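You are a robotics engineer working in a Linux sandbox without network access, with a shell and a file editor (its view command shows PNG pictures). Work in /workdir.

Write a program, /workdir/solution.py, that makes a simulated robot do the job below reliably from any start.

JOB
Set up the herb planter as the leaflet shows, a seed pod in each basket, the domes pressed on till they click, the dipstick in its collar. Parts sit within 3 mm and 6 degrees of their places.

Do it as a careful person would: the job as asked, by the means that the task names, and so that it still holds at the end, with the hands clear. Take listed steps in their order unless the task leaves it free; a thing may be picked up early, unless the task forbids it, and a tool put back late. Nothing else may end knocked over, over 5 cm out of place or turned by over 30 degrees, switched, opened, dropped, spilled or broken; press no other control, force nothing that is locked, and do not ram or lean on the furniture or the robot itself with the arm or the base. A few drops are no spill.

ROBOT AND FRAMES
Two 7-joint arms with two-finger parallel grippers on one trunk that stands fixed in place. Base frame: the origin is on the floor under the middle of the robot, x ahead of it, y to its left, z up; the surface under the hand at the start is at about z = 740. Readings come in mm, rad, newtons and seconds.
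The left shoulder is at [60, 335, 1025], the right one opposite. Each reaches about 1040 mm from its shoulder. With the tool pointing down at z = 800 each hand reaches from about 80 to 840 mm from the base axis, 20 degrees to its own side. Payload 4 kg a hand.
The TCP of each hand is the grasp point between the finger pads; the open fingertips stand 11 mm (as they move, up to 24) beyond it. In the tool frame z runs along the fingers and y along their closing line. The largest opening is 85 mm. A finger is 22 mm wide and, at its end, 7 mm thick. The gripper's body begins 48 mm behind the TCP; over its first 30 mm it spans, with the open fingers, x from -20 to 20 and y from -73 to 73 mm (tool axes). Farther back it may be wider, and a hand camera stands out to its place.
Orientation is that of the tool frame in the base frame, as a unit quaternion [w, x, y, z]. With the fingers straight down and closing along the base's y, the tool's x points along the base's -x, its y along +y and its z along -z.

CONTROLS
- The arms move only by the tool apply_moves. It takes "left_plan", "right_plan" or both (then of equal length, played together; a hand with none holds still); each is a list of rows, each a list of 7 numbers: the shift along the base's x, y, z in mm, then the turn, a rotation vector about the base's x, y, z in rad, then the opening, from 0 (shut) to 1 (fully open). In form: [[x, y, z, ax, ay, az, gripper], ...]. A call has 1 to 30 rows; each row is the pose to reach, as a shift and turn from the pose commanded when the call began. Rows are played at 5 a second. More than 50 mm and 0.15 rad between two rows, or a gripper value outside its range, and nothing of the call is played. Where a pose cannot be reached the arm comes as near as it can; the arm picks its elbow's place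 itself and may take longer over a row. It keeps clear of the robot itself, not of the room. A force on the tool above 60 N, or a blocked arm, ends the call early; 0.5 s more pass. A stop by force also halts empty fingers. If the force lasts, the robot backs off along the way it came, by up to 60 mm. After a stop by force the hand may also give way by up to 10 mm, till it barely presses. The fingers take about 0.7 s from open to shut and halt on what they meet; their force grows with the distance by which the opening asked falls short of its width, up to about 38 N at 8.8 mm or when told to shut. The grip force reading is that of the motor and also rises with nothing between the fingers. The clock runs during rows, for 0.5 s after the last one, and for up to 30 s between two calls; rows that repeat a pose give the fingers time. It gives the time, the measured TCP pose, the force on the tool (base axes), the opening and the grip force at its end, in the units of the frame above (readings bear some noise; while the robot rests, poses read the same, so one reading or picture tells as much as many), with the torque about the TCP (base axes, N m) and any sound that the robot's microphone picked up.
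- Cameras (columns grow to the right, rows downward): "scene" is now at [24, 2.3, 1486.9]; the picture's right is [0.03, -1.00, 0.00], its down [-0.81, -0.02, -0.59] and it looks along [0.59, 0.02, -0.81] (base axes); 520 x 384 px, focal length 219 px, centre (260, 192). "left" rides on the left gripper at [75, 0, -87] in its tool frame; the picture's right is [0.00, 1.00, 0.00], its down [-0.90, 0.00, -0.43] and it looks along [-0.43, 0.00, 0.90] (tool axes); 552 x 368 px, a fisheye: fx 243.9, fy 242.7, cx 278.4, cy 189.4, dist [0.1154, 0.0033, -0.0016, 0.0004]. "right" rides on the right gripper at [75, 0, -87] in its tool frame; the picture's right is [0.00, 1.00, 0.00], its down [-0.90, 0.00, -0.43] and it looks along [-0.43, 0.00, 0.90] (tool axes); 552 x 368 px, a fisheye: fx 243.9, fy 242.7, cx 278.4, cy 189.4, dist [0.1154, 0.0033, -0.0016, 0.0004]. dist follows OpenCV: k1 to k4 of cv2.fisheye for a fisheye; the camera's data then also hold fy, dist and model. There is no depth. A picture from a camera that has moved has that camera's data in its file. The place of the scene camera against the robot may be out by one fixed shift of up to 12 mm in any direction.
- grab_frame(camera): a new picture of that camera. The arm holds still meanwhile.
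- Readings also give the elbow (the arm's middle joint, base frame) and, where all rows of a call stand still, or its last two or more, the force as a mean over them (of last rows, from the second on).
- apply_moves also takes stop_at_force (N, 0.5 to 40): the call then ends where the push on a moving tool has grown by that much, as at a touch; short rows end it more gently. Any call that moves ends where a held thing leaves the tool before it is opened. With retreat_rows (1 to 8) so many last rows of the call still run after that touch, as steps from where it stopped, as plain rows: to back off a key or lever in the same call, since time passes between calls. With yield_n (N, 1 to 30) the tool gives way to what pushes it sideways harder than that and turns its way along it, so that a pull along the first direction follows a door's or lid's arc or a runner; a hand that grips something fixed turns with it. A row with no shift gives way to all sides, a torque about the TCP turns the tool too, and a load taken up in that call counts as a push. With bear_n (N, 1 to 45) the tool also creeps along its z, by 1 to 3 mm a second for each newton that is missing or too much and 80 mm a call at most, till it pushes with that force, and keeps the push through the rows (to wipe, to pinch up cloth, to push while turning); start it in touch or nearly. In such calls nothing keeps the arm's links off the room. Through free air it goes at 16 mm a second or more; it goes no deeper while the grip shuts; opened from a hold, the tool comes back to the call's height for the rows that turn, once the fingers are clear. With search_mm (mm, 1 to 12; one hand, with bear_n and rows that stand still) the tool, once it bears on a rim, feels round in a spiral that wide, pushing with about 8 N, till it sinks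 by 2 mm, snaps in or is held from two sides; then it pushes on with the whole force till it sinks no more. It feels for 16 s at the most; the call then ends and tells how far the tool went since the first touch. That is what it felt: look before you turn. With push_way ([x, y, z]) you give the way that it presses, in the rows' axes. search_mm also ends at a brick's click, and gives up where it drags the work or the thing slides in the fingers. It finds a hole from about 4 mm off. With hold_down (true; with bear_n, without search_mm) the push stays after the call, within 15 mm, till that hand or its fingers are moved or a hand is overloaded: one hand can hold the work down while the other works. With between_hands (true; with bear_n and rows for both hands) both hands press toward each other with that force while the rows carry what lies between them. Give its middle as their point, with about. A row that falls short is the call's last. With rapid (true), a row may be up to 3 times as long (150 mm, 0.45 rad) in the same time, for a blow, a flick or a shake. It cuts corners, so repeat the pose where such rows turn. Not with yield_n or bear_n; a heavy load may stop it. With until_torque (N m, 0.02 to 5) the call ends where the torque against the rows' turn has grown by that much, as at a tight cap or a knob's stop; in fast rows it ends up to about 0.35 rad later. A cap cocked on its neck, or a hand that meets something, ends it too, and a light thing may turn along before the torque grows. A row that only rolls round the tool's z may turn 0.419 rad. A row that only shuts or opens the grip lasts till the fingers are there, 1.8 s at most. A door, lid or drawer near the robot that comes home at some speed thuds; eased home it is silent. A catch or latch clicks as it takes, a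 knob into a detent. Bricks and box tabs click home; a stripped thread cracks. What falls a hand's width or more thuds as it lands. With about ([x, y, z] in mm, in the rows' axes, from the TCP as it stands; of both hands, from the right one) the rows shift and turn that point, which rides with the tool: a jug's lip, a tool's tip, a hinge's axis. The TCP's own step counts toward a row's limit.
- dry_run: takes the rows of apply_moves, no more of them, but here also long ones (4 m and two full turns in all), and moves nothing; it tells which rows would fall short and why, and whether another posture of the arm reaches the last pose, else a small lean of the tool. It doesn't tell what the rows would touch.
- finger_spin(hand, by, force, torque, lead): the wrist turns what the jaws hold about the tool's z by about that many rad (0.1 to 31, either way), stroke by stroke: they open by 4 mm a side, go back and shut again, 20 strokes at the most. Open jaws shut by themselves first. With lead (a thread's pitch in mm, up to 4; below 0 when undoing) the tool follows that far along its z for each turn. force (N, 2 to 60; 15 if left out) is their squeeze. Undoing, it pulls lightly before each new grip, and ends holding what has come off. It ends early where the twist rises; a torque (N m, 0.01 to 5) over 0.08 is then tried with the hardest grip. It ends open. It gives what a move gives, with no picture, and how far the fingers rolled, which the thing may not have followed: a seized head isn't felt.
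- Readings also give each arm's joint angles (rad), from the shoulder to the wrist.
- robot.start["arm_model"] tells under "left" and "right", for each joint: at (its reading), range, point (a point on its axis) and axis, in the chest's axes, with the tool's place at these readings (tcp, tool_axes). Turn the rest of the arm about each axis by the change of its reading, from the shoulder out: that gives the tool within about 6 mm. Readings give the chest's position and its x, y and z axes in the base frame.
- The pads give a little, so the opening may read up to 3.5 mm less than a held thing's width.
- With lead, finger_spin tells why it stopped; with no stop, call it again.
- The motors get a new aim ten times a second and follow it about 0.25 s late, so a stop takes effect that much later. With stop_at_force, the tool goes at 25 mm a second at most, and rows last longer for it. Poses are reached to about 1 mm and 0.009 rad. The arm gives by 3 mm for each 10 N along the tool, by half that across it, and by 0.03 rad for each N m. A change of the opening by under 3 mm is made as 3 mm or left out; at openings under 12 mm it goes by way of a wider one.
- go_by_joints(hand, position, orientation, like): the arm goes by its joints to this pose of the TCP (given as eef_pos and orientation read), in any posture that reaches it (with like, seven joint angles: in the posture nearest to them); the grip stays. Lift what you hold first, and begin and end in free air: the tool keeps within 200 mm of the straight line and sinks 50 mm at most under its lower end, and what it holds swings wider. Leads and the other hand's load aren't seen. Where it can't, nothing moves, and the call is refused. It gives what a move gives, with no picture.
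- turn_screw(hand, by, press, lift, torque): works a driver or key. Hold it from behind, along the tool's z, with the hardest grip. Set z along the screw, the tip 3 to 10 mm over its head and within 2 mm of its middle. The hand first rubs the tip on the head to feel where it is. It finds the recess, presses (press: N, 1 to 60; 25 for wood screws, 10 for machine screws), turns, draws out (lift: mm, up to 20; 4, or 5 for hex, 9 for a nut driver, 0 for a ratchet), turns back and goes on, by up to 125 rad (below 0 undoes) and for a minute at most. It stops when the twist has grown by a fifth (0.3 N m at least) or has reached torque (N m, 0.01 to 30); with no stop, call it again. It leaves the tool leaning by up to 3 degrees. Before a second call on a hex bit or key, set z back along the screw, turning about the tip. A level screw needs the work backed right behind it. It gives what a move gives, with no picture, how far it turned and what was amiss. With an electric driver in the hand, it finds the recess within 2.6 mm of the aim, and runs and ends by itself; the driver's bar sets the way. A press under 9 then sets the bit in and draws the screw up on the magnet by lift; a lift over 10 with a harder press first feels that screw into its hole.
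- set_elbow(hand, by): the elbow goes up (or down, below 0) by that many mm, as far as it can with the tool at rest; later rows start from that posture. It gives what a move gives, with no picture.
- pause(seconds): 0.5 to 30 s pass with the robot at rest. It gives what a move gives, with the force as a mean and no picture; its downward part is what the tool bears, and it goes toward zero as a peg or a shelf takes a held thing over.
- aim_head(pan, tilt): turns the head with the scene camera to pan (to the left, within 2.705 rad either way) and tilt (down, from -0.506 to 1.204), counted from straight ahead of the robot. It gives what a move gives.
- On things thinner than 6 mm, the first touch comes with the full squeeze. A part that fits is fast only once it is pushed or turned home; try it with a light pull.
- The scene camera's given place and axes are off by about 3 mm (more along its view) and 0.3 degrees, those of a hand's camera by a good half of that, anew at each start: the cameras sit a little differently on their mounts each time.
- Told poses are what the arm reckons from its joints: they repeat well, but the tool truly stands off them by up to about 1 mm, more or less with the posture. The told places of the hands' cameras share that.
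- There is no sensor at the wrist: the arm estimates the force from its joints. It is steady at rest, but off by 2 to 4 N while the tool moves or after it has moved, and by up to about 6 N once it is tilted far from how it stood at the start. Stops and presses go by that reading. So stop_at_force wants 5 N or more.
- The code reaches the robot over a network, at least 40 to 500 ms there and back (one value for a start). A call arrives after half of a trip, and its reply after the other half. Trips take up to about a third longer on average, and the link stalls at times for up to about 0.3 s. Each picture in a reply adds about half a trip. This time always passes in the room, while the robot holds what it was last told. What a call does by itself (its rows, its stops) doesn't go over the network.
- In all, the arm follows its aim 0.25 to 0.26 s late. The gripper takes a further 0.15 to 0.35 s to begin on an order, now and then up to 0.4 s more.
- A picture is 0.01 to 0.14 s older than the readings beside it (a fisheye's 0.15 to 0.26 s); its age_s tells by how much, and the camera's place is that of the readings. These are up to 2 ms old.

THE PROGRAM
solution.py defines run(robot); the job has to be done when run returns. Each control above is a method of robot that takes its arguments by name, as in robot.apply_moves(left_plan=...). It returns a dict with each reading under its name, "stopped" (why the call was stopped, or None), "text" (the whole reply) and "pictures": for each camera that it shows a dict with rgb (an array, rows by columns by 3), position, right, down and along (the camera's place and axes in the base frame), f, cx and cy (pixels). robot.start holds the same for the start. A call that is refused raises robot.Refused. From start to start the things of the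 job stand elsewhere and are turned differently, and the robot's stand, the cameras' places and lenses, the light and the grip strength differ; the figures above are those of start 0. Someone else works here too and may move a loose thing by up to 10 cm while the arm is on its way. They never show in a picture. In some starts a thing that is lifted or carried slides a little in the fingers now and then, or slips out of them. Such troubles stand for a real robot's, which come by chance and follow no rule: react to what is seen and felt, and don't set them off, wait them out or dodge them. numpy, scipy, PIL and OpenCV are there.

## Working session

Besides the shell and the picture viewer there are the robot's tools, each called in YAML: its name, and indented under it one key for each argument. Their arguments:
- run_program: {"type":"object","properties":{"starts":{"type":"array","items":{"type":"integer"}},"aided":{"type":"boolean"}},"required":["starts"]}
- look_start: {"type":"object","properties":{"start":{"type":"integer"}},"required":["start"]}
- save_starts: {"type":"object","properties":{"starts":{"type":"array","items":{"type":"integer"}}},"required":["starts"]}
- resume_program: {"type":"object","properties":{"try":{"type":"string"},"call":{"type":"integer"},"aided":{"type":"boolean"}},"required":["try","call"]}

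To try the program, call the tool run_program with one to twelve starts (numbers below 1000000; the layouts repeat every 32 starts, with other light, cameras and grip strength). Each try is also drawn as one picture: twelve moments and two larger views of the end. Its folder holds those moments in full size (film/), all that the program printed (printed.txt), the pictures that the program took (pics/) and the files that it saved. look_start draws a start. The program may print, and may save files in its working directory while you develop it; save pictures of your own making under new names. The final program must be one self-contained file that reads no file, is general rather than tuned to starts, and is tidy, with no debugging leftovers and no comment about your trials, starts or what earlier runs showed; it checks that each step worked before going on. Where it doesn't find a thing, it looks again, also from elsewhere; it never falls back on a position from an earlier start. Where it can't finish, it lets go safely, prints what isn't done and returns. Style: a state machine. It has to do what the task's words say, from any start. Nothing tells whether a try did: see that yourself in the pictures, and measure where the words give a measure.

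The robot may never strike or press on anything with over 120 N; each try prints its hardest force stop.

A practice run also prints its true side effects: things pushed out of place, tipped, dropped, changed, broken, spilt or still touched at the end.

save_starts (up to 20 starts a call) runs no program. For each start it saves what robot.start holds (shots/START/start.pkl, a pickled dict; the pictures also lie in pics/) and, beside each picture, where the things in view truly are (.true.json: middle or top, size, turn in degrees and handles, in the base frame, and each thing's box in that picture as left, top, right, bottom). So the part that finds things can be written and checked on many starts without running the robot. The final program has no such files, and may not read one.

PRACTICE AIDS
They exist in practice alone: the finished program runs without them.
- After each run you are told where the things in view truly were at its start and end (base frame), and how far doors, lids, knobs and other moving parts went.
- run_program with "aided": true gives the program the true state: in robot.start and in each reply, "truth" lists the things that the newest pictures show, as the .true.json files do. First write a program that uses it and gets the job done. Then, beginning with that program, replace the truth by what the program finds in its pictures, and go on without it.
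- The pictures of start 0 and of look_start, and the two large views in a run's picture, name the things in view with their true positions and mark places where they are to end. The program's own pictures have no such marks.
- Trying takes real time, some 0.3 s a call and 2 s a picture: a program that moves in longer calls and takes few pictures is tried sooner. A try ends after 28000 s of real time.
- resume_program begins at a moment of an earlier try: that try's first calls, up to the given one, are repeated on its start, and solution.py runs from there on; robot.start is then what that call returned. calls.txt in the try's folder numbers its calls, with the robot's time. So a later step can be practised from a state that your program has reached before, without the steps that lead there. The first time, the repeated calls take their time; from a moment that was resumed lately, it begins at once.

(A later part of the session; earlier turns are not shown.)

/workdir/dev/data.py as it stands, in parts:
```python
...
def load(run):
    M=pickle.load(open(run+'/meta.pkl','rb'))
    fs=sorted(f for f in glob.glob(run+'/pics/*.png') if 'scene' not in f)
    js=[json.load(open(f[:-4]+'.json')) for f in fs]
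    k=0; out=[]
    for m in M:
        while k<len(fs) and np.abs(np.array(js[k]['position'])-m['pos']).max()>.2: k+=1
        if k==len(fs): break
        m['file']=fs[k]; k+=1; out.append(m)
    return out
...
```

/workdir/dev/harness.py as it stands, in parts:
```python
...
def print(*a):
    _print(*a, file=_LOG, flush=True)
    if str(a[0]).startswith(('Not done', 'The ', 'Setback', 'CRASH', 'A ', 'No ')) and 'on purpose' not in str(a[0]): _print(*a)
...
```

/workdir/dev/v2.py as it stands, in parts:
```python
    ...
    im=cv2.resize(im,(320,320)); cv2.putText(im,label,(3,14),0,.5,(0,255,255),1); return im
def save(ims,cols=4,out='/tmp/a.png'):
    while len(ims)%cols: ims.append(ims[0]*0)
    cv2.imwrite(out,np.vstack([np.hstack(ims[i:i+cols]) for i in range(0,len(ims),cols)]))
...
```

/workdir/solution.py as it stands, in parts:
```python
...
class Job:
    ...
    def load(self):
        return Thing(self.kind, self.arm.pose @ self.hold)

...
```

run_program:
  starts: [16,17,18,19,20,21]

```text
start 16: the program ran to its end; ended at 569 s after 491 calls; force stops 0; side effects: none; picture: runs/020_start16/film.png
truly, at the start (base frame, mm): planter tank middle [531.0, -84.0, 775.0], turned 110.0 degrees; planter deck middle [716.0, -63.0, 758.0], turned -86.0 degrees; net basket middle [659.0, 186.0, 767.0], turned 54.0 degrees; peat seed pod middle [729.0, 155.0, 772.0], turned 38.0 degrees; net basket middle [747.0, 342.0, 767.0], turned 160.0 degrees; peat seed pod middle [505.0, 127.0, 772.0], turned -80.0 degrees; net basket middle [514.0, -327.0, 767.0], turned -120.0 degrees; peat seed pod middle [483.0, -400.0, 772.0], turned -74.0 degrees; net basket middle [867.0, -416.0, 767.0], turned 59.0 degrees; peat seed pod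 middle [742.0, -267.0, 772.0], turned -36.0 degrees; water dipstick middle [623.0, -411.0, 790.0], turned -117.0 degrees; seedling dome middle [557.0, 332.0, 758.0], turned -119.0 degrees; seedling dome middle [639.0, 290.0, 758.0], turned 136.0 degrees; seedling dome middle [736.0, -382.0, 758.0], turned -22.0 degrees; seedling dome middle [707.0, -544.0, 758.0], turned -62.0 degrees; dipstick holder middle [623.0, -411.0, 765.0], turned -117.0 degrees
truly, at the end (base frame, mm): planter tank middle [532.0, -83.0, 775.0], turned 110.0 degrees; planter deck middle [532.0, -83.0, 819.0], turned -70.0 degrees; net basket middle [493.0, 23.0, 800.0], turned 27.0 degrees; peat seed pod middle [516.0, -36.0, 809.0], turned 10.0 degrees; net basket middle [515.0, -37.0, 800.0], turned 116.0 degrees; peat seed pod middle [493.0, 22.0, 809.0], turned -88.0 degrees; net basket middle [571.0, -191.0, 800.0], turned -103.0 degrees; peat seed pod middle [571.0, -190.0, 809.0], turned -48.0 degrees; net basket middle [548.0, -130.0, 800.0], turned 102.0 degrees; peat seed pod middle [548.0, -131.0, 809.0], turned 21.0 degrees; water dipstick middle [532.0, -83.0, 807.0], turned -70.0 degrees; seedling dome middle [515.0, -37.0, 837.0], turned -134.0 degrees; seedling dome middle [493.0, 23.0, 837.0], turned 107.0 degrees; seedling dome middle [571.0, -191.0, 837.0], turned -6.0 degrees; seedling dome middle [548.0, -130.0, 837.0], turned 37.0 degrees; dipstick holder middle [623.0, -411.0, 765.0], turned -117.0 degrees
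The planter is set up.

start 17: the program ran to its end; ended at 614 s after 475 calls; force stops 0; side effects: none; picture: runs/020_start17/film.png
truly, at the start (base frame, mm): planter tank middle [644.0, -29.0, 775.0], turned -92.0 degrees; planter deck middle [808.0, 38.0, 758.0], turned 78.0 degrees; net basket middle [628.0, 185.0, 767.0], turned 56.0 degrees; peat seed pod middle [752.0, 344.0, 772.0], turned -55.0 degrees; net basket middle [563.0, 305.0, 767.0], turned -49.0 degrees; peat seed pod middle [436.0, 164.0, 772.0], turned -14.0 degrees; net basket middle [522.0, -103.0, 767.0], turned 112.0 degrees; peat seed pod middle [515.0, -225.0, 772.0], turned -56.0 degrees; net basket middle [537.0, -332.0, 767.0], turned -116.0 degrees; peat seed pod middle [587.0, -525.0, 772.0], turned -67.0 degrees; water dipstick middle [833.0, -433.0, 790.0], turned -66.0 degrees; seedling dome middle [526.0, 173.0, 758.0], turned -91.0 degrees; seedling dome middle [871.0, 262.0, 758.0], turned -31.0 degrees; seedling dome middle [737.0, -276.0, 758.0], turned 35.0 degrees; seedling dome middle [746.0, -180.0, 758.0], turned -134.0 degrees
truly, at the end (base frame, mm): planter tank middle [644.0, -29.0, 775.0], turned -92.0 degrees; planter deck middle [645.0, -29.0, 819.0], turned 88.0 degrees; net basket middle [647.0, 85.0, 800.0], turned 57.0 degrees; peat seed pod middle [646.0, 21.0, 809.0], turned -104.0 degrees; net basket middle [646.0, 20.0, 800.0], turned -80.0 degrees; peat seed pod middle [648.0, 85.0, 809.0], turned -1.0 degrees; net basket middle [643.0, -80.0, 800.0], turned 113.0 degrees; peat seed pod middle [640.0, -144.0, 809.0], turned -56.0 degrees; net basket middle [640.0, -143.0, 800.0], turned -86.0 degrees; peat seed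 pod middle [642.0, -80.0, 809.0], turned -22.0 degrees; water dipstick middle [644.0, -29.0, 807.0], turned -22.0 degrees; seedling dome middle [647.0, 85.0, 837.0], turned -122.0 degrees; seedling dome middle [646.0, 20.0, 837.0], turned -106.0 degrees; seedling dome middle [640.0, -143.0, 837.0], turned 51.0 degrees; seedling dome middle [643.0, -80.0, 837.0], turned -89.0 degrees; dipstick holder middle [832.0, -433.0, 765.0], turned -66.0 degrees
The planter is set up.

start 18: the program ran to its end; ended at 557 s after 453 calls; force stops 0; side effects: none; picture: runs/020_start18/film.png
truly, at the start (base frame, mm): planter tank middle [605.0, -56.0, 775.0], turned 85.0 degrees; planter deck middle [778.0, -75.0, 758.0], turned -98.0 degrees; net basket middle [488.0, -62.0, 767.0], turned 89.0 degrees; peat seed pod middle [500.0, 231.0, 772.0], turned -117.0 degrees; net basket middle [745.0, 222.0, 767.0], turned -168.0 degrees; peat seed pod middle [510.0, 55.0, 772.0], turned 21.0 degrees; net basket middle [763.0, -295.0, 767.0], turned 94.0 degrees; peat seed pod middle [459.0, -152.0, 772.0], turned 180.0 degrees; net basket middle [838.0, -485.0, 767.0], turned -31.0 degrees; peat seed pod middle [673.0, -372.0, 772.0], turned 149.0 degrees; water dipstick middle [652.0, -519.0, 790.0], turned -72.0 degrees; seedling dome middle [797.0, 143.0, 758.0], turned 1.0 degrees; seedling dome middle [537.0, 322.0, 758.0], turned -7.0 degrees; seedling dome middle [451.0, -361.0, 758.0], turned -82.0 degrees; seedling dome middle [833.0, -393.0, 758.0], turned 136.0 degrees
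truly, at the end (base frame, mm): planter tank middle [605.0, -56.0, 775.0], turned 85.0 degrees; planter deck middle [607.0, -55.0, 819.0], turned -95.0 degrees; net basket middle [602.0, -105.0, 800.0], turned 93.0 degrees; peat seed pod middle [610.0, -5.0, 809.0], turned -128.0 degrees; net basket middle [615.0, 57.0, 800.0], turned 175.0 degrees; peat seed pod middle [615.0, 56.0, 809.0], turned 25.0 degrees; net basket middle [596.0, -168.0, 800.0], turned 113.0 degrees; peat seed pod middle [603.0, -105.0, 809.0], turned 180.0 degrees; net basket middle [610.0, -6.0, 800.0], turned 26.0 degrees; peat seed pod middle [597.0, -169.0, 809.0], turned 163.0 degrees; water dipstick middle [606.0, -55.0, 807.0], turned -26.0 degrees; seedling dome middle [610.0, -6.0, 837.0], turned -44.0 degrees; seedling dome middle [615.0, 57.0, 837.0], turned -6.0 degrees; seedling dome middle [602.0, -105.0, 837.0], turned -81.0 degrees; seedling dome middle [596.0, -168.0, 837.0], turned 165.0 degrees; dipstick holder middle [652.0, -519.0, 765.0], turned -72.0 degrees
The planter is set up.

start 19: the program ran to its end; ended at 629 s after 481 calls; force stops 0; side effects: none; picture: runs/020_start19/film.png
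truly, at the start (base frame, mm): planter tank middle [603.0, -35.0, 775.0], turned -92.0 degrees; planter deck middle [743.0, -62.0, 758.0], turned -95.0 degrees; net basket middle [632.0, 223.0, 767.0], turned 173.0 degrees; peat seed pod middle [492.0, -154.0, 772.0], turned -93.0 degrees; net basket middle [440.0, -67.0, 767.0], turned 19.0 degrees; peat seed pod middle [661.0, 390.0, 772.0], turned 46.0 degrees; net basket middle [832.0, -278.0, 767.0], turned 143.0 degrees; peat seed pod middle [492.0, -424.0, 772.0], turned -5.0 degrees; net basket middle [590.0, -277.0, 767.0], turned -8.0 degrees; peat seed pod middle [601.0, -558.0, 772.0], turned 31.0 degrees; water dipstick middle [583.0, -407.0, 790.0], turned -101.0 degrees; seedling dome middle [715.0, 161.0, 758.0], turned -2.0 degrees; seedling dome middle [666.0, 308.0, 758.0], turned -160.0 degrees; seedling dome middle [731.0, -381.0, 758.0], turned -25.0 degrees; seedling dome middle [850.0, -351.0, 758.0], turned -91.0 degrees; dipstick holder middle [583.0, -407.0, 765.0], turned -101.0 degrees
truly, at the end (base frame, mm): planter tank middle [605.0, -36.0, 775.0], turned -92.0 degrees; planter deck middle [606.0, -35.0, 819.0], turned -92.0 degrees; net basket middle [610.0, 79.0, 800.0], turned 157.0 degrees; peat seed pod middle [604.0, -149.0, 809.0], turned -111.0 degrees; net basket middle [608.0, 15.0, 800.0], turned 47.0 degrees; peat seed pod middle [610.0, 80.0, 809.0], turned 16.0 degrees; net basket middle [604.0, -86.0, 800.0], turned -172.0 degrees; peat seed pod middle [603.0, -86.0, 809.0], turned 40.0 degrees; net basket middle [603.0, -149.0, 800.0], turned -9.0 degrees; peat seed pod middle [607.0, 15.0, 809.0], turned 74.0 degrees; water dipstick middle [606.0, -34.0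, 807.0], turned -70.0 degrees; seedling dome middle [610.0, 79.0, 837.0], turned -1.0 degrees; seedling dome middle [608.0, 15.0, 837.0], turned 156.0 degrees; seedling dome middle [603.0, -149.0, 837.0], turned 5.0 degrees; seedling dome middle [604.0, -86.0, 837.0], turned -32.0 degrees; dipstick holder middle [583.0, -407.0, 765.0], turned -101.0 degrees
The planter is set up.

start 20: the program ran to its end; ended at 573 s after 521 calls; force stops 0; side effects: none; picture: runs/020_start20/film.png
truly, at the start (base frame, mm): planter tank middle [617.0, -84.0, 775.0], turned -90.0 degrees; planter deck middle [746.0, -61.0, 758.0], turned -89.0 degrees; net basket middle [502.0, 247.0, 767.0], turned 176.0 degrees; peat seed pod middle [796.0, 216.0, 772.0], turned -35.0 degrees; net basket middle [607.0, 373.0, 767.0], turned -32.0 degrees; peat seed pod middle [498.0, 63.0, 772.0], turned -57.0 degrees; net basket middle [673.0, -313.0, 767.0], turned 180.0 degrees; peat seed pod middle [736.0, -498.0, 772.0], turned 26.0 degrees; net basket middle [755.0, -401.0, 767.0], turned -178.0 degrees; peat seed pod middle [460.0, -66.0, 772.0], turned 31.0 degrees; water dipstick middle [649.0, -459.0, 790.0], turned -95.0 degrees; seedling dome middle [729.0, 320.0, 758.0], turned 119.0 degrees; seedling dome middle [586.0, 173.0, 758.0], turned 30.0 degrees; seedling dome middle [592.0, -289.0, 758.0], turned -98.0 degrees; seedling dome middle [801.0, -275.0, 758.0], turned 70.0 degrees; dipstick holder middle [649.0, -459.0, 765.0], turned -95.0 degrees
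truly, at the end (base frame, mm): planter tank middle [617.0, -84.0, 775.0], turned -91.0 degrees; planter deck middle [618.0, -83.0, 819.0], turned -91.0 degrees; net basket middle [618.0, 32.0, 800.0], turned 159.0 degrees; peat seed pod middle [615.0, -132.0, 809.0], turned -94.0 degrees; net basket middle [618.0, -33.0, 800.0], turned -61.0 degrees; peat seed pod middle [618.0, 32.0, 809.0], turned -56.0 degrees; net basket middle [616.0, -196.0, 800.0], turned -167.0 degrees; peat seed pod middle [616.0, -197.0, 809.0], turned 71.0 degrees; net basket middle [616.0, -132.0, 800.0], turned -138.0 degrees; peat seed pod middle [618.0, -32.0, 809.0], turned 41.0 degrees; water dipstick middle [617.0, -83.0, 807.0], turned -51.0 degrees; seedling dome middle [618.0, 32.0, 837.0], turned 88.0 degrees; seedling dome middle [616.0, -132.0, 837.0], turned -2.0 degrees; seedling dome middle [616.0, -196.0, 837.0], turned -99.0 degrees; seedling dome middle [618.0, -33.0, 837.0], turned 115.0 degrees; dipstick holder middle [649.0, -459.0, 765.0], turned -95.0 degrees
Setback: the part slipped out of the fingers
The planter is set up.

start 21: the program ran to its end; ended at 536 s after 484 calls; force stops 0; side effects: none; picture: runs/020_start21/film.png
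truly, at the start (base frame, mm): planter tank middle [657.0, 107.0, 775.0], turned 87.0 degrees; planter deck middle [797.0, 47.0, 758.0], turned -84.0 degrees; net basket middle [760.0, 425.0, 767.0], turned 15.0 degrees; peat seed pod middle [615.0, 343.0, 772.0], turned 46.0 degrees; net basket middle [552.0, 120.0, 767.0], turned 56.0 degrees; peat seed pod middle [751.0, 313.0, 772.0], turned 55.0 degrees; net basket middle [622.0, -122.0, 767.0], turned 120.0 degrees; peat seed pod middle [483.0, 83.0, 772.0], turned -131.0 degrees; net basket middle [555.0, -269.0, 767.0], turned -47.0 degrees; peat seed pod middle [701.0, -271.0, 772.0], turned 31.0 degrees; water dipstick middle [732.0, -364.0, 790.0], turned -83.0 degrees; seedling dome middle [611.0, 478.0, 758.0], turned 19.0 degrees; seedling dome middle [481.0, 281.0, 758.0], turned -73.0 degrees; seedling dome middle [737.0, -196.0, 758.0], turned -42.0 degrees; seedling dome middle [817.0, -228.0, 758.0], turned -98.0 degrees
truly, at the end (base frame, mm): planter tank middle [657.0, 107.0, 775.0], turned 87.0 degrees; planter deck middle [658.0, 107.0, 819.0], turned -93.0 degrees; net basket middle [665.0, 221.0, 800.0], turned -31.0 degrees; peat seed pod middle [665.0, 222.0, 809.0], turned 46.0 degrees; net basket middle [661.0, 156.0, 800.0], turned 41.0 degrees; peat seed pod middle [661.0, 157.0, 809.0], turned 40.0 degrees; net basket middle [653.0, -8.0, 800.0], turned 121.0 degrees; peat seed pod middle [653.0, -9.0, 809.0], turned -148.0 degrees; net basket middle [655.0, 56.0, 800.0], turned -32.0 degrees; peat seed pod middle [654.0, 57.0, 809.0], turned 46.0 degrees; water dipstick middle [658.0, 107.0, 807.0], turned -67.0 degrees; seedling dome middle [665.0, 221.0, 837.0], turned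 4.0 degrees; seedling dome middle [661.0, 156.0, 837.0], turned -89.0 degrees; seedling dome middle [653.0, -8.0, 837.0], turned -27.0 degrees; seedling dome middle [655.0, 56.0, 837.0], turned -54.0 degrees; dipstick holder middle [732.0, -364.0, 765.0], turned -83.0 degrees
The planter is set up.
```

```bash
cd /workdir; md5sum solution.py
```

```text
3e92cda85711f6aff693601b970bfbd7  solution.py
```

run_program:
  starts: [22,23,24,25,26,27,28,29,30,31]

```text
start 22: the program ran to its end; ended at 624 s after 456 calls; force stops 0; side effects: none; picture: runs/021_start22/film.png
truly, at the start (base frame, mm): planter tank middle [610.0, 76.0, 775.0], turned 86.0 degrees; planter deck middle [752.0, 80.0, 758.0], turned -94.0 degrees; net basket middle [501.0, 143.0, 767.0], turned 85.0 degrees; peat seed pod middle [499.0, 324.0, 772.0], turned -156.0 degrees; net basket middle [565.0, 412.0, 767.0], turned 132.0 degrees; peat seed pod middle [619.0, 501.0, 772.0], turned -64.0 degrees; net basket middle [501.0, 62.0, 767.0], turned -63.0 degrees; peat seed pod middle [583.0, -305.0, 772.0], turned 138.0 degrees; net basket middle [542.0, -394.0, 767.0], turned -121.0 degrees; peat seed pod middle [416.0, -21.0, 772.0], turned -125.0 degrees; water dipstick middle [689.0, -224.0, 790.0], turned -61.0 degrees; seedling dome middle [647.0, 292.0, 758.0], turned -154.0 degrees; seedling dome middle [686.0, 401.0, 758.0], turned -68.0 degrees; seedling dome middle [424.0, -198.0, 758.0], turned 52.0 degrees; seedling dome middle [804.0, -364.0, 758.0], turned 99.0 degrees; dipstick holder middle [689.0, -224.0, 765.0], turned -61.0 degrees
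truly, at the end (base frame, mm): planter tank middle [611.0, 75.0, 775.0], turned 87.0 degrees; planter deck middle [612.0, 75.0, 819.0], turned -93.0 degrees; net basket middle [620.0, 188.0, 800.0], turned 85.0 degrees; peat seed pod middle [620.0, 188.0, 809.0], turned -168.0 degrees; net basket middle [615.0, 124.0, 800.0], turned 85.0 degrees; peat seed pod middle [615.0, 123.0, 809.0], turned -93.0 degrees; net basket middle [608.0, 25.0, 800.0], turned -77.0 degrees; peat seed pod middle [609.0, 25.0, 809.0], turned 173.0 degrees; net basket middle [604.0, -39.0, 800.0], turned -85.0 degrees; peat seed pod middle [604.0, -39.0, 809.0], turned -139.0 degrees; water dipstick middle [612.0, 75.0, 807.0], turned -44.0 degrees; seedling dome middle [620.0, 188.0, 837.0], turned -154.0 degrees; seedling dome middle [615.0, 124.0, 837.0], turned -129.0 degrees; seedling dome middle [604.0, -39.0, 837.0], turned 82.0 degrees; seedling dome middle [608.0, 25.0, 837.0], turned 158.0 degrees; dipstick holder middle [689.0, -224.0, 765.0], turned -61.0 degrees
The planter is set up.

start 23: the program ran to its end; ended at 631 s after 488 calls; force stops 0; side effects: none; picture: runs/021_start23/film.png
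truly, at the start (base frame, mm): planter tank middle [464.0, 72.0, 775.0], turned -172.0 degrees; planter deck middle [755.0, 45.0, 758.0], turned -83.0 degrees; net basket middle [390.0, 213.0, 767.0], turned 27.0 degrees; peat seed pod middle [595.0, 419.0, 772.0], turned -75.0 degrees; net basket middle [550.0, 204.0, 767.0], turned -149.0 degrees; peat seed pod middle [822.0, 251.0, 772.0], turned -116.0 degrees; net basket middle [459.0, -213.0, 767.0], turned -7.0 degrees; peat seed pod middle [605.0, -421.0, 772.0], turned -34.0 degrees; net basket middle [622.0, -118.0, 767.0], turned 147.0 degrees; peat seed pod middle [560.0, -214.0, 772.0], turned -11.0 degrees; water dipstick middle [704.0, -405.0, 790.0], turned -94.0 degrees; seedling dome middle [662.0, 448.0, 758.0], turned -162.0 degrees; seedling dome middle [761.0, 356.0, 758.0], turned -9.0 degrees; seedling dome middle [513.0, -51.0, 758.0], turned 125.0 degrees; seedling dome middle [671.0, -255.0, 758.0], turned 68.0 degrees
truly, at the end (base frame, mm): planter tank middle [464.0, 72.0, 775.0], turned -172.0 degrees; planter deck middle [465.0, 73.0, 819.0], turned -172.0 degrees; net basket middle [351.0, 59.0, 800.0], turned 11.0 degrees; peat seed pod middle [514.0, 80.0, 809.0], turned -90.0 degrees; net basket middle [577.0, 89.0, 800.0], turned -151.0 degrees; peat seed pod middle [414.0, 66.0, 809.0], turned -161.0 degrees; net basket middle [414.0, 66.0, 800.0], turned -7.0 degrees; peat seed pod middle [351.0, 58.0, 809.0], turned 20.0 degrees; net basket middle [514.0, 81.0, 800.0], turned 149.0 degrees; peat seed pod middle [576.0, 90.0, 809.0], turned 15.0 degrees; water dipstick middle [465.0, 73.0, 807.0], turned -38.0 degrees; seedling dome middle [414.0, 66.0, 837.0], turned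 -137.0 degrees; seedling dome middle [514.0, 81.0, 837.0], turned 36.0 degrees; seedling dome middle [351.0, 59.0, 837.0], turned 143.0 degrees; seedling dome middle [577.0, 89.0, 837.0], turned 128.0 degrees; dipstick holder middle [704.0, -405.0, 765.0], turned -94.0 degrees
The planter is set up.

start 24: the program ran to its end; ended at 674 s after 546 calls; force stops 0; side effects: none; picture: runs/021_start24/film.png
truly, at the start (base frame, mm): planter tank middle [494.0, -14.0, 775.0], turned -166.0 degrees; planter deck middle [738.0, -56.0, 758.0], turned -83.0 degrees; net basket middle [722.0, 368.0, 767.0], turned 110.0 degrees; peat seed pod middle [689.0, 260.0, 772.0], turned -91.0 degrees; net basket middle [465.0, 132.0, 767.0], turned -38.0 degrees; peat seed pod middle [441.0, 305.0, 772.0], turned -52.0 degrees; net basket middle [624.0, -260.0, 767.0], turned -37.0 degrees; peat seed pod middle [851.0, -312.0, 772.0], turned -16.0 degrees; net basket middle [448.0, -155.0, 767.0], turned -120.0 degrees; peat seed pod middle [581.0, -381.0, 772.0], turned 124.0 degrees; water dipstick middle [693.0, -358.0, 790.0], turned -71.0 degrees; seedling dome middle [721.0, 192.0, 758.0], turned 69.0 degrees; seedling dome middle [816.0, 266.0, 758.0], turned 162.0 degrees; seedling dome middle [392.0, -401.0, 758.0], turned 129.0 degrees; seedling dome middle [723.0, -442.0, 758.0], turned 21.0 degrees
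truly, at the end (base frame, mm): planter tank middle [493.0, -15.0, 775.0], turned -166.0 degrees; planter deck middle [493.0, -14.0, 819.0], turned -166.0 degrees; net basket middle [445.0, -27.0, 800.0], turned -16.0 degrees; peat seed pod middle [604.0, 15.0, 809.0], turned -126.0 degrees; net basket middle [604.0, 13.0, 800.0], turned -37.0 degrees; peat seed pod middle [385.0, -43.0, 809.0], turned -103.0 degrees; net basket middle [542.0, -2.0, 800.0], turned -22.0 degrees; peat seed pod middle [445.0, -26.0, 809.0], turned 28.0 degrees; net basket middle [384.0, -43.0, 800.0], turned -115.0 degrees; peat seed pod middle [542.0, -1.0, 809.0], turned 160.0 degrees; water dipstick middle [493.0, -15.0, 807.0], turned -41.0 degrees; seedling dome middle [604.0, 13.0, 837.0], turned 24.0 degrees; seedling dome middle [542.0, -2.0, 837.0], turned -169.0 degrees; seedling dome middle [384.0, -43.0, 837.0], turned 85.0 degrees; seedling dome middle [445.0, -27.0, 837.0], turned -8.0 degrees; dipstick holder middle [693.0, -358.0, 765.0], turned -71.0 degrees
The planter is set up.

start 25: the program ran to its end; ended at 591 s after 473 calls; force stops 0; side effects: none; picture: runs/021_start25/film.png
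truly, at the start (base frame, mm): planter tank middle [611.0, 6.0, 775.0], turned -92.0 degrees; planter deck middle [733.0, -24.0, 758.0], turned -89.0 degrees; net basket middle [488.0, -129.0, 767.0], turned -154.0 degrees; peat seed pod middle [791.0, 240.0, 772.0], turned 129.0 degrees; net basket middle [592.0, 215.0, 767.0], turned -63.0 degrees; peat seed pod middle [717.0, 185.0, 772.0], turned 129.0 degrees; net basket middle [616.0, -200.0, 767.0], turned 84.0 degrees; peat seed pod middle [704.0, -424.0, 772.0], turned -75.0 degrees; net basket middle [369.0, -277.0, 767.0], turned 66.0 degrees; peat seed pod middle [562.0, -448.0, 772.0], turned -106.0 degrees; water dipstick middle [681.0, -291.0, 790.0], turned -101.0 degrees; seedling dome middle [520.0, 431.0, 758.0], turned -71.0 degrees; seedling dome middle [747.0, 389.0, 758.0], turned -46.0 degrees; seedling dome middle [799.0, -378.0, 758.0], turned 57.0 degrees; seedling dome middle [477.0, -267.0, 758.0], turned 35.0 degrees; dipstick holder middle [681.0, -291.0, 765.0], turned -101.0 degrees
truly, at the end (base frame, mm): planter tank middle [612.0, 6.0, 775.0], turned -92.0 degrees; planter deck middle [613.0, 6.0, 819.0], turned -92.0 degrees; net basket middle [614.0, 57.0, 800.0], turned -136.0 degrees; peat seed pod middle [613.0, 57.0, 809.0], turned 100.0 degrees; net basket middle [618.0, 120.0, 800.0], turned -64.0 degrees; peat seed pod middle [619.0, 120.0, 809.0], turned 126.0 degrees; net basket middle [607.0, -107.0, 800.0], turned 85.0 degrees; peat seed pod middle [607.0, -107.0, 809.0], turned -53.0 degrees; net basket middle [611.0, -43.0, 800.0], turned 98.0 degrees; peat seed pod middle [609.0, -43.0, 809.0], turned -60.0 degrees; water dipstick middle [613.0, 6.0,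 807.0], turned -69.0 degrees; seedling dome middle [614.0, 57.0, 837.0], turned -116.0 degrees; seedling dome middle [618.0, 120.0, 837.0], turned -75.0 degrees; seedling dome middle [607.0, -107.0, 837.0], turned 88.0 degrees; seedling dome middle [611.0, -43.0, 837.0], turned 50.0 degrees; dipstick holder middle [681.0, -291.0, 765.0], turned -101.0 degrees
The planter is set up.

start 26: the program ran to its end; ended at 523 s after 472 calls; force stops 0; side effects: none; picture: runs/021_start26/film.png
truly, at the start (base frame, mm): planter tank middle [666.0, 21.0, 775.0], turned -90.0 degrees; planter deck middle [788.0, -19.0, 758.0], turned -88.0 degrees; net basket middle [776.0, 266.0, 767.0], turned 48.0 degrees; peat seed pod middle [528.0, 92.0, 772.0], turned 59.0 degrees; net basket middle [425.0, 257.0, 767.0], turned 0.0 degrees; peat seed pod middle [529.0, 26.0, 772.0], turned 100.0 degrees; net basket middle [532.0, -39.0, 767.0], turned -3.0 degrees; peat seed pod middle [758.0, -225.0, 772.0], turned 103.0 degrees; net basket middle [863.0, -220.0, 767.0], turned -156.0 degrees; peat seed pod middle [661.0, -399.0, 772.0], turned -73.0 degrees; water dipstick middle [779.0, -412.0, 790.0], turned -54.0 degrees; seedling dome middle [862.0, 242.0, 758.0], turned 136.0 degrees; seedling dome middle [733.0, 361.0, 758.0], turned -136.0 degrees; seedling dome middle [603.0, -318.0, 758.0], turned -111.0 degrees; seedling dome middle [620.0, -209.0, 758.0], turned -39.0 degrees; dipstick holder middle [779.0, -412.0, 765.0], turned -54.0 degrees
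truly, at the end (base frame, mm): planter tank middle [666.0, 21.0, 775.0], turned -90.0 degrees; planter deck middle [667.0, 22.0, 819.0], turned -90.0 degrees; net basket middle [666.0, -29.0, 800.0], turned 21.0 degrees; peat seed pod middle [666.0, -92.0, 809.0], turned 30.0 degrees; net basket middle [666.0, 72.0, 800.0], turned -19.0 degrees; peat seed pod middle [665.0, -29.0, 809.0], turned 87.0 degrees; net basket middle [668.0, 136.0, 800.0], turned 26.0 degrees; peat seed pod middle [665.0, 71.0, 809.0], turned 120.0 degrees; net basket middle [666.0, -93.0, 800.0], turned -111.0 degrees; peat seed pod middle [667.0, 137.0, 809.0], turned -57.0 degrees; water dipstick middle [667.0, 21.0, 807.0], turned -22.0 degrees; seedling dome middle [666.0, 72.0, 837.0], turned 61.0 degrees; seedling dome middle [668.0, 136.0, 837.0], turned -152.0 degrees; seedling dome middle [666.0, -29.0, 837.0], turned -63.0 degrees; seedling dome middle [666.0, -93.0, 837.0], turned -40.0 degrees; dipstick holder middle [779.0, -412.0, 765.0], turned -54.0 degrees
The planter is set up.

start 27: the program ran to its end; ended at 624 s after 473 calls; force stops 0; side effects: none; picture: runs/021_start27/film.png
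truly, at the start (base frame, mm): planter tank middle [611.0, 162.0, 775.0], turned 90.0 degrees; planter deck middle [733.0, 74.0, 758.0], turned -93.0 degrees; net basket middle [512.0, 531.0, 767.0], turned 94.0 degrees; peat seed pod middle [725.0, 314.0, 772.0], turned -14.0 degrees; net basket middle [420.0, 348.0, 767.0], turned -161.0 degrees; peat seed pod middle [677.0, 369.0, 772.0], turned -79.0 degrees; net basket middle [492.0, 6.0, 767.0], turned 106.0 degrees; peat seed pod middle [545.0, -347.0, 772.0], turned -99.0 degrees; net basket middle [453.0, 100.0, 767.0], turned 82.0 degrees; peat seed pod middle [644.0, -233.0, 772.0], turned -170.0 degrees; water dipstick middle [797.0, -290.0, 790.0], turned -101.0 degrees; seedling dome middle [608.0, 400.0, 758.0], turned 54.0 degrees; seedling dome middle [771.0, 395.0, 758.0], turned 86.0 degrees; seedling dome middle [836.0, -180.0, 758.0], turned 15.0 degrees; seedling dome middle [626.0, -47.0, 758.0], turned -8.0 degrees
truly, at the end (base frame, mm): planter tank middle [613.0, 163.0, 775.0], turned 91.0 degrees; planter deck middle [614.0, 163.0, 819.0], turned -89.0 degrees; net basket middle [614.0, 213.0, 800.0], turned 55.0 degrees; peat seed pod middle [613.0, 212.0, 809.0], turned -32.0 degrees; net basket middle [613.0, 278.0, 800.0], turned -162.0 degrees; peat seed pod middle [613.0, 278.0, 809.0], turned -76.0 degrees; net basket middle [614.0, 113.0, 800.0], turned 119.0 degrees; peat seed pod middle [613.0, 113.0, 809.0], turned -74.0 degrees; net basket middle [615.0, 50.0, 800.0], turned 86.0 degrees; peat seed pod middle [615.0, 49.0, 809.0], turned -155.0 degrees; water dipstick middle [613.0, 163.0, 807.0], turned -56.0 degrees; seedling dome middle [613.0, 278.0, 837.0],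 turned 38.0 degrees; seedling dome middle [614.0, 213.0, 837.0], turned 26.0 degrees; seedling dome middle [614.0, 113.0, 837.0], turned 79.0 degrees; seedling dome middle [615.0, 50.0, 837.0], turned -9.0 degrees; dipstick holder middle [797.0, -290.0, 765.0], turned -101.0 degrees
The planter is set up.

start 28: the program ran to its end; ended at 750 s after 471 calls; force stops 0; side effects: none; picture: runs/021_start28/film.png
truly, at the start (base frame, mm): planter tank middle [483.0, -88.0, 775.0], turned -15.0 degrees; planter deck middle [746.0, -12.0, 758.0], turned -93.0 degrees; net basket middle [545.0, 237.0, 767.0], turned 117.0 degrees; peat seed pod middle [797.0, 210.0, 772.0], turned -116.0 degrees; net basket middle [730.0, 373.0, 767.0], turned -8.0 degrees; peat seed pod middle [711.0, 284.0, 772.0], turned -7.0 degrees; net basket middle [564.0, -226.0, 767.0], turned -130.0 degrees; peat seed pod middle [793.0, -204.0, 772.0], turned -109.0 degrees; net basket middle [447.0, -264.0, 767.0], turned 12.0 degrees; peat seed pod middle [636.0, -315.0, 772.0], turned -55.0 degrees; water dipstick middle [637.0, -397.0, 790.0], turned -66.0 degrees; seedling dome middle [502.0, 55.0, 758.0], turned -139.0 degrees; seedling dome middle [642.0, 241.0, 758.0], turned -168.0 degrees; seedling dome middle [677.0, -245.0, 758.0], turned -87.0 degrees; seedling dome middle [744.0, -489.0, 758.0], turned -87.0 degrees; dipstick holder middle [637.0, -397.0, 765.0], turned -66.0 degrees
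truly, at the end (base frame, mm): planter tank middle [484.0, -88.0, 775.0], turned -15.0 degrees; planter deck middle [485.0, -88.0, 819.0], turned 165.0 degrees; net basket middle [533.0, -101.0, 800.0], turned 113.0 degrees; peat seed pod middle [374.0, -58.0, 809.0], turned -174.0 degrees; net basket middle [437.0, -75.0, 800.0], turned -21.0 degrees; peat seed pod middle [533.0, -101.0, 809.0], turned -34.0 degrees; net basket middle [594.0, -118.0, 800.0], turned -127.0 degrees; peat seed pod middle [438.0, -74.0, 809.0], turned -85.0 degrees; net basket middle [375.0, -58.0, 800.0], turned 41.0 degrees; peat seed pod middle [593.0, -117.0, 809.0], turned -36.0 degrees; water dipstick middle [484.0, -89.0, 807.0], turned -38.0 degrees; seedling dome middle [375.0, -58.0, 837.0], turned -109.0 degrees; seedling dome middle [533.0, -101.0, 837.0], turned 131.0 degrees; seedling dome middle [594.0, -118.0, 837.0], turned -42.0 degrees; seedling dome middle [437.0, -75.0, 837.0], turned -118.0 degrees; dipstick holder middle [637.0, -397.0, 765.0], turned -66.0 degrees
The planter is set up.

start 29: the program ran to its end; ended at 588 s after 475 calls; force stops 0; side effects: none; picture: runs/021_start29/film.png
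truly, at the start (base frame, mm): planter tank middle [495.0, -41.0, 775.0], turned -7.0 degrees; planter deck middle [739.0, -3.0, 758.0], turned -92.0 degrees; net basket middle [650.0, 295.0, 767.0], turned 59.0 degrees; peat seed pod middle [745.0, 288.0, 772.0], turned -31.0 degrees; net basket middle [565.0, 105.0, 767.0], turned -45.0 degrees; peat seed pod middle [519.0, 215.0, 772.0], turned -7.0 degrees; net basket middle [571.0, -247.0, 767.0], turned -101.0 degrees; peat seed pod middle [755.0, -314.0, 772.0], turned 98.0 degrees; net basket middle [463.0, -389.0, 767.0], turned 157.0 degrees; peat seed pod middle [499.0, -175.0, 772.0], turned -113.0 degrees; water dipstick middle [677.0, -369.0, 790.0], turned -101.0 degrees; seedling dome middle [737.0, 217.0, 758.0], turned -9.0 degrees; seedling dome middle [338.0, 205.0, 758.0], turned 9.0 degrees; seedling dome middle [818.0, -326.0, 758.0], turned 54.0 degrees; seedling dome middle [751.0, -226.0, 758.0], turned 70.0 degrees; dipstick holder middle [677.0, -369.0, 765.0], turned -101.0 degrees
truly, at the end (base frame, mm): planter tank middle [494.0, -41.0, 775.0], turned -7.0 degrees; planter deck middle [496.0, -41.0, 819.0], turned 174.0 degrees; net basket middle [446.0, -36.0, 800.0], turned 45.0 degrees; peat seed pod middle [546.0, -45.0, 809.0], turned -42.0 degrees; net basket middle [545.0, -46.0, 800.0], turned -47.0 degrees; peat seed pod middle [382.0, -27.0, 809.0], turned -37.0 degrees; net basket middle [608.0, -53.0, 800.0], turned -105.0 degrees; peat seed pod middle [444.0, -36.0, 809.0], turned 173.0 degrees; net basket middle [381.0, -28.0, 800.0], turned -157.0 degrees; peat seed pod middle [607.0, -53.0, 809.0], turned -91.0 degrees; water dipstick middle [495.0, -41.0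, 807.0], turned -49.0 degrees; seedling dome middle [446.0, -36.0, 837.0], turned 36.0 degrees; seedling dome middle [381.0, -28.0, 837.0], turned 39.0 degrees; seedling dome middle [545.0, -46.0, 837.0], turned 24.0 degrees; seedling dome middle [608.0, -53.0, 837.0], turned 132.0 degrees; dipstick holder middle [677.0, -369.0, 765.0], turned -101.0 degrees
Setback: the part slipped out of the fingers
The planter is set up.

start 30: the program ran to its end; ended at 609 s after 455 calls; force stops 0; side effects: none; picture: runs/021_start30/film.png
truly, at the start (base frame, mm): planter tank middle [490.0, -114.0, 775.0], turned -1.0 degrees; planter deck middle [771.0, -42.0, 758.0], turned -88.0 degrees; net basket middle [549.0, 376.0, 767.0], turned -34.0 degrees; peat seed pod middle [727.0, 231.0, 772.0], turned -60.0 degrees; net basket middle [547.0, 63.0, 767.0], turned 96.0 degrees; peat seed pod middle [632.0, 150.0, 772.0], turned -163.0 degrees; net basket middle [815.0, -323.0, 767.0], turned -14.0 degrees; peat seed pod middle [789.0, -459.0, 772.0], turned -74.0 degrees; net basket middle [487.0, -294.0, 767.0], turned -176.0 degrees; peat seed pod middle [732.0, -253.0, 772.0], turned 111.0 degrees; water dipstick middle [600.0, -390.0, 790.0], turned -75.0 degrees; seedling dome middle [538.0, 256.0, 758.0], turned -27.0 degrees; seedling dome middle [677.0, 397.0, 758.0], turned -110.0 degrees; seedling dome middle [589.0, -219.0, 758.0], turned -62.0 degrees; seedling dome middle [659.0, -306.0, 758.0], turned -10.0 degrees; dipstick holder middle [600.0, -390.0, 765.0], turned -75.0 degrees
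truly, at the end (base frame, mm): planter tank middle [491.0, -114.0, 775.0], turned -1.0 degrees; planter deck middle [492.0, -114.0, 819.0], turned 179.0 degrees; net basket middle [442.0, -113.0, 800.0], turned -44.0 degrees; peat seed pod middle [379.0, -111.0, 809.0], turned -118.0 degrees; net basket middle [378.0, -112.0, 800.0], turned 64.0 degrees; peat seed pod middle [541.0, -115.0, 809.0], turned -162.0 degrees; net basket middle [541.0, -116.0, 800.0], turned -32.0 degrees; peat seed pod middle [443.0, -114.0, 809.0], turned 3.0 degrees; net basket middle [606.0, -116.0, 800.0], turned -149.0 degrees; peat seed pod middle [605.0, -116.0, 809.0], turned 120.0 degrees; water dipstick middle [492.0, -115.0, 807.0], turned -57.0 degrees; seedling dome middle [442.0, -113.0, 837.0], turned -117.0 degrees; seedling dome middle [378.0, -112.0, 837.0], turned -92.0 degrees; seedling dome middle [606.0, -116.0, 837.0], turned -69.0 degrees; seedling dome middle [541.0, -116.0, 837.0], turned -64.0 degrees; dipstick holder middle [600.0, -390.0, 765.0], turned -75.0 degrees
The planter is set up.

start 31: the program ran to its end; ended at 575 s after 469 calls; force stops 0; side effects: none; picture: runs/021_start31/film.png
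truly, at the start (base frame, mm): planter tank middle [484.0, -81.0, 775.0], turned 174.0 degrees; planter deck middle [721.0, -26.0, 758.0], turned -92.0 degrees; net basket middle [455.0, 373.0, 767.0], turned 139.0 degrees; peat seed pod middle [810.0, 412.0, 772.0], turned 59.0 degrees; net basket middle [656.0, 365.0, 767.0], turned -105.0 degrees; peat seed pod middle [653.0, 271.0, 772.0], turned 147.0 degrees; net basket middle [745.0, -262.0, 767.0], turned -156.0 degrees; peat seed pod middle [627.0, -241.0, 772.0], turned -2.0 degrees; net basket middle [556.0, -407.0, 767.0], turned -58.0 degrees; peat seed pod middle [676.0, -476.0, 772.0], turned 152.0 degrees; water dipstick middle [725.0, -377.0, 790.0], turned -101.0 degrees; seedling dome middle [541.0, 223.0, 758.0], turned 171.0 degrees; seedling dome middle [679.0, 197.0, 758.0], turned 84.0 degrees; seedling dome middle [884.0, -283.0, 758.0], turned -84.0 degrees; seedling dome middle [411.0, -245.0, 758.0], turned -114.0 degrees
truly, at the end (base frame, mm): planter tank middle [484.0, -81.0, 775.0], turned 174.0 degrees; planter deck middle [485.0, -82.0, 819.0], turned 174.0 degrees; net basket middle [370.0, -71.0, 800.0], turned 79.0 degrees; peat seed pod middle [434.0, -77.0, 809.0], turned -33.0 degrees; net basket middle [535.0, -87.0, 800.0], turned -136.0 degrees; peat seed pod middle [371.0, -71.0, 809.0], turned 103.0 degrees; net basket middle [435.0, -78.0, 800.0], turned 172.0 degrees; peat seed pod middle [597.0, -94.0, 809.0], turned 11.0 degrees; net basket middle [597.0, -93.0, 800.0], turned -27.0 degrees; peat seed pod middle [535.0, -87.0, 809.0], turned 168.0 degrees; water dipstick middle [485.0, -82.0, 807.0], turned -56.0 degrees; seedling dome middle [535.0, -87.0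, 837.0], turned -129.0 degrees; seedling dome middle [597.0, -93.0, 837.0], turned 84.0 degrees; seedling dome middle [435.0, -78.0, 837.0], turned -99.0 degrees; seedling dome middle [370.0, -71.0, 837.0], turned -99.0 degrees; dipstick holder middle [725.0, -377.0, 765.0], turned -101.0 degrees
The planter is set up.
```

```bash
cd /workdir; python - <<'E'
import numpy as np, glob, cv2, pickle
# true end positions from the run's reply: tank, deck, baskets, pods, dipstick
D={22:((611,75),(612,75),[(620,188),(615,124),(608,25),(604,-39)],[(620,188),(615,123),(609,25),(604,-39)],(612,75)),
23:((464,72),(465,73),[(351,59),(577,89),(414,66),(514,81)],[(514,80),(414,66),(351,58),(576,90)],(465,73)),
24:((493,-15),(493,-14),[(445,-27),(604,13),(542,-2),(384,-43)],[(604,15),(385,-43),(445,-26),(542,-1)],(493,-15)),
25:((612,6),(613,6),[(614,57),(618,120),(607,-107),(611,-43)],[(613,57),(619,120),(607,-107),(609,-43)],(613,6)),
26:((666,21),(667,22),[(666,-29),(666,72),(668,136),(666,-93)],[(666,-92),(665,-29),(665,71),(667,137)],(667,21)),
27:((613,163),(614,163),[(614,213),(613,278),(614,113),(615,50)],[(613,212),(613,278),(613,113),(615,49)],(613,163)),
28:((484,-88),(485,-88),[(533,-101),(437,-75),(594,-118),(375,-58)],[(374,-58),(533,-101),(438,-74),(593,-117)],(484,-89)),
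29:((494,-41),(496,-41),[(446,-36),(545,-46),(608,-53),(381,-28)],[(546,-45),(382,-27),(444,-36),(607,-53)],(495,-41)),
30:((491,-114),(492,-114),[(442,-113),(378,-112),(541,-116),(606,-116)],[(379,-111),(541,-115),(443,-114),(605,-116)],(492,-115)),
31:((484,-81),(485,-82),[(370,-71),(535,-87),(435,-78),(597,-93)],[(434,-77),(371,-71),(597,-94),(535,-87)],(485,-82))}
YAW={22:-93,23:-172,24:-166,25:-92,26:-90,27:-89,28:165,29:174,30:179,31:174}
for s,(t,d,B,P,k) in D.items():
    t,d,B,P,k=map(lambda a:np.array(a,float),(t,d,B,P,k)); a=np.radians(YAW[s]); H=d+np.outer([-113.5,-50,50,113.5],[np.cos(a),np.sin(a)])
    f=lambda A,C: np.linalg.norm(A[:,None]-C,axis=2).min(axis=1).max()
    print(s,'deck-tank %.1f basket-hole %.1f pod-basket %.1f dipstick %.1f'%(np.linalg.norm(t-d),f(B,H),f(P,B),np.linalg.norm(k-d)))
T={}
for r in glob.glob('runs/01[368]_start*'):
    for t in pickle.load(open(r+'/meta.pkl','rb'))[-1]['all'] or []:
        if t['centre'][2]>795: T.setdefault(t['name'],[]).append(t['tilt'])
print('tilts in aided runs, last view',{k:(len(v),sorted(v)[-3:]) for k,v in T.items()})
ims=[]
for s in D:
    im=cv2.imread(sorted(glob.glob(f'runs/021_start{s}/film/*.png'))[-1]); h,w=im.shape[:2]
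    im=cv2.resize(im[int(.1*h):int(.72*h),int(.22*w):int(.78*w)],(380,310),interpolation=cv2.INTER_CUBIC); cv2.putText(im,str(s),(4,20),0,.7,(0,255,255),2); ims.append(im)
ims+=[ims[0]*0]*2
cv2.imwrite('/tmp/a.png',np.vstack([np.hstack(ims[i:i+4]) for i in (0,4,8)]))
E
md5sum solution.py runs/021_start31/solution.py
```

```text
22 deck-tank 1.0 basket-hole 2.2 pod-basket 1.0 dipstick 0.0
23 deck-tank 1.4 basket-hole 2.4 pod-basket 1.4 dipstick 0.0
24 deck-tank 1.0 basket-hole 1.9 pod-basket 2.0 dipstick 1.0
25 deck-tank 1.0 basket-hole 2.1 pod-basket 2.0 dipstick 0.0
26 deck-tank 1.4 basket-hole 1.8 pod-basket 1.4 dipstick 1.0
27 deck-tank 1.0 basket-hole 1.8 pod-basket 1.4 dipstick 1.0
28 deck-tank 1.0 basket-hole 0.9 pod-basket 1.4 dipstick 1.4
29 deck-tank 2.0 basket-hole 2.4 pod-basket 2.0 dipstick 1.0
30 deck-tank 1.0 basket-hole 1.5 pod-basket 1.4 dipstick 1.0
31 deck-tank 1.4 basket-hole 2.3 pod-basket 1.4 dipstick 0.0
tilts in aided runs, last view {'planter deck': (18, [0, 0, 0]), 'net basket': (72, [0, 0, 0]), 'peat seed pod': (72, [0, 0, 0]), 'water dipstick': (18, [0, 0, 0]), 'seedling dome': (72, [0, 0, 0]), 'leaflet': (6, [0, 0, 0])}
3e92cda85711f6aff693601b970bfbd7  solution.py
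3e92cda85711f6aff693601b970bfbd7  runs/021_start31/solution.py
```

View /tmp/a.png

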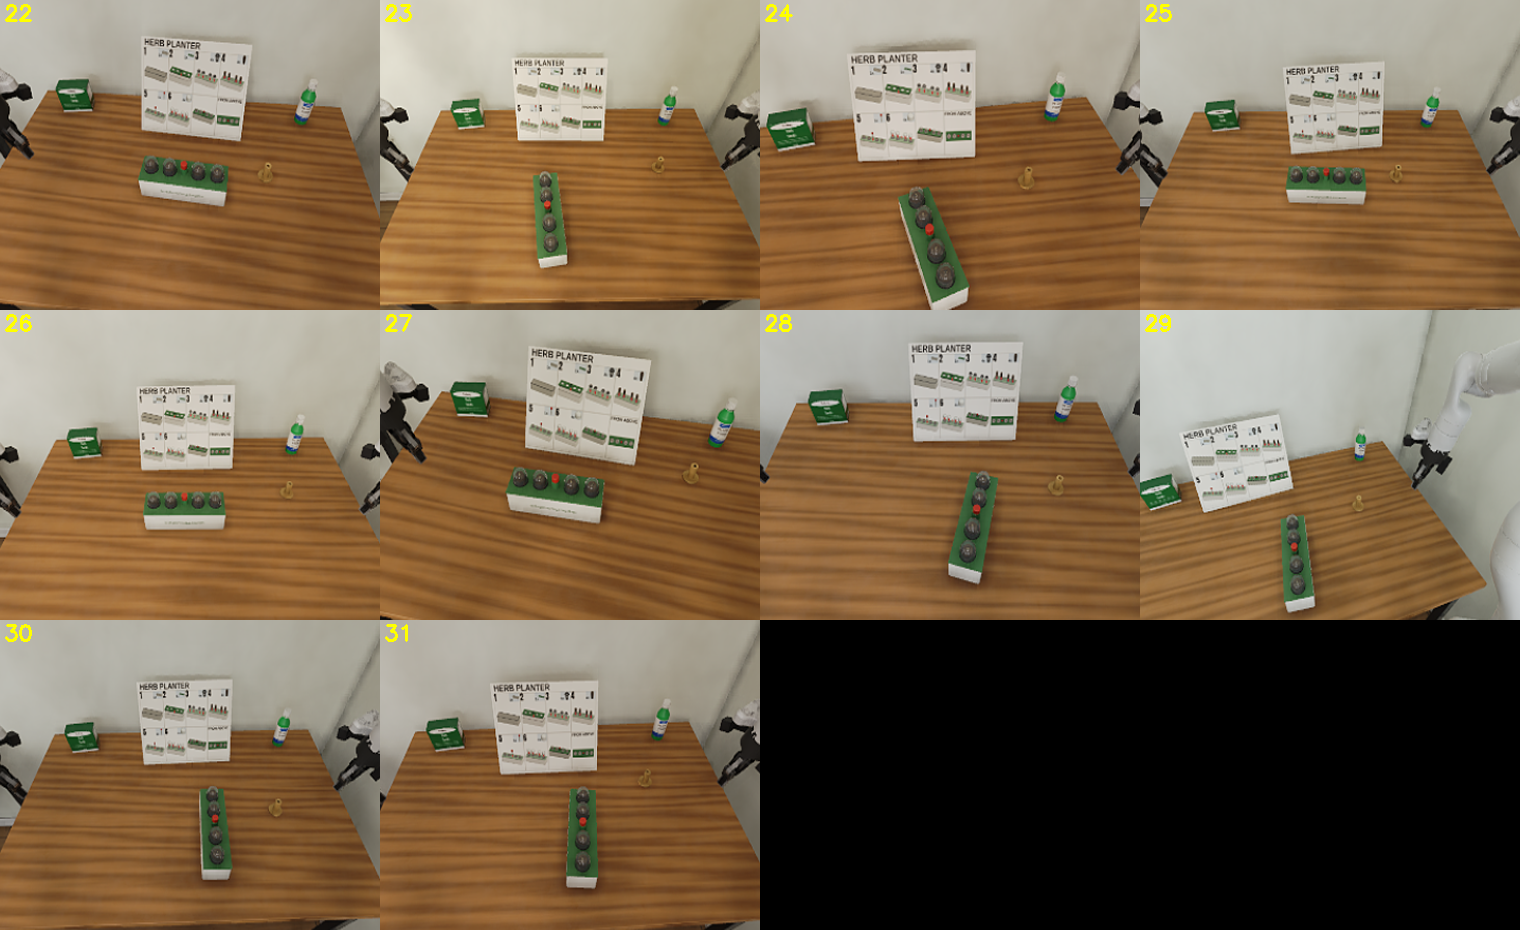

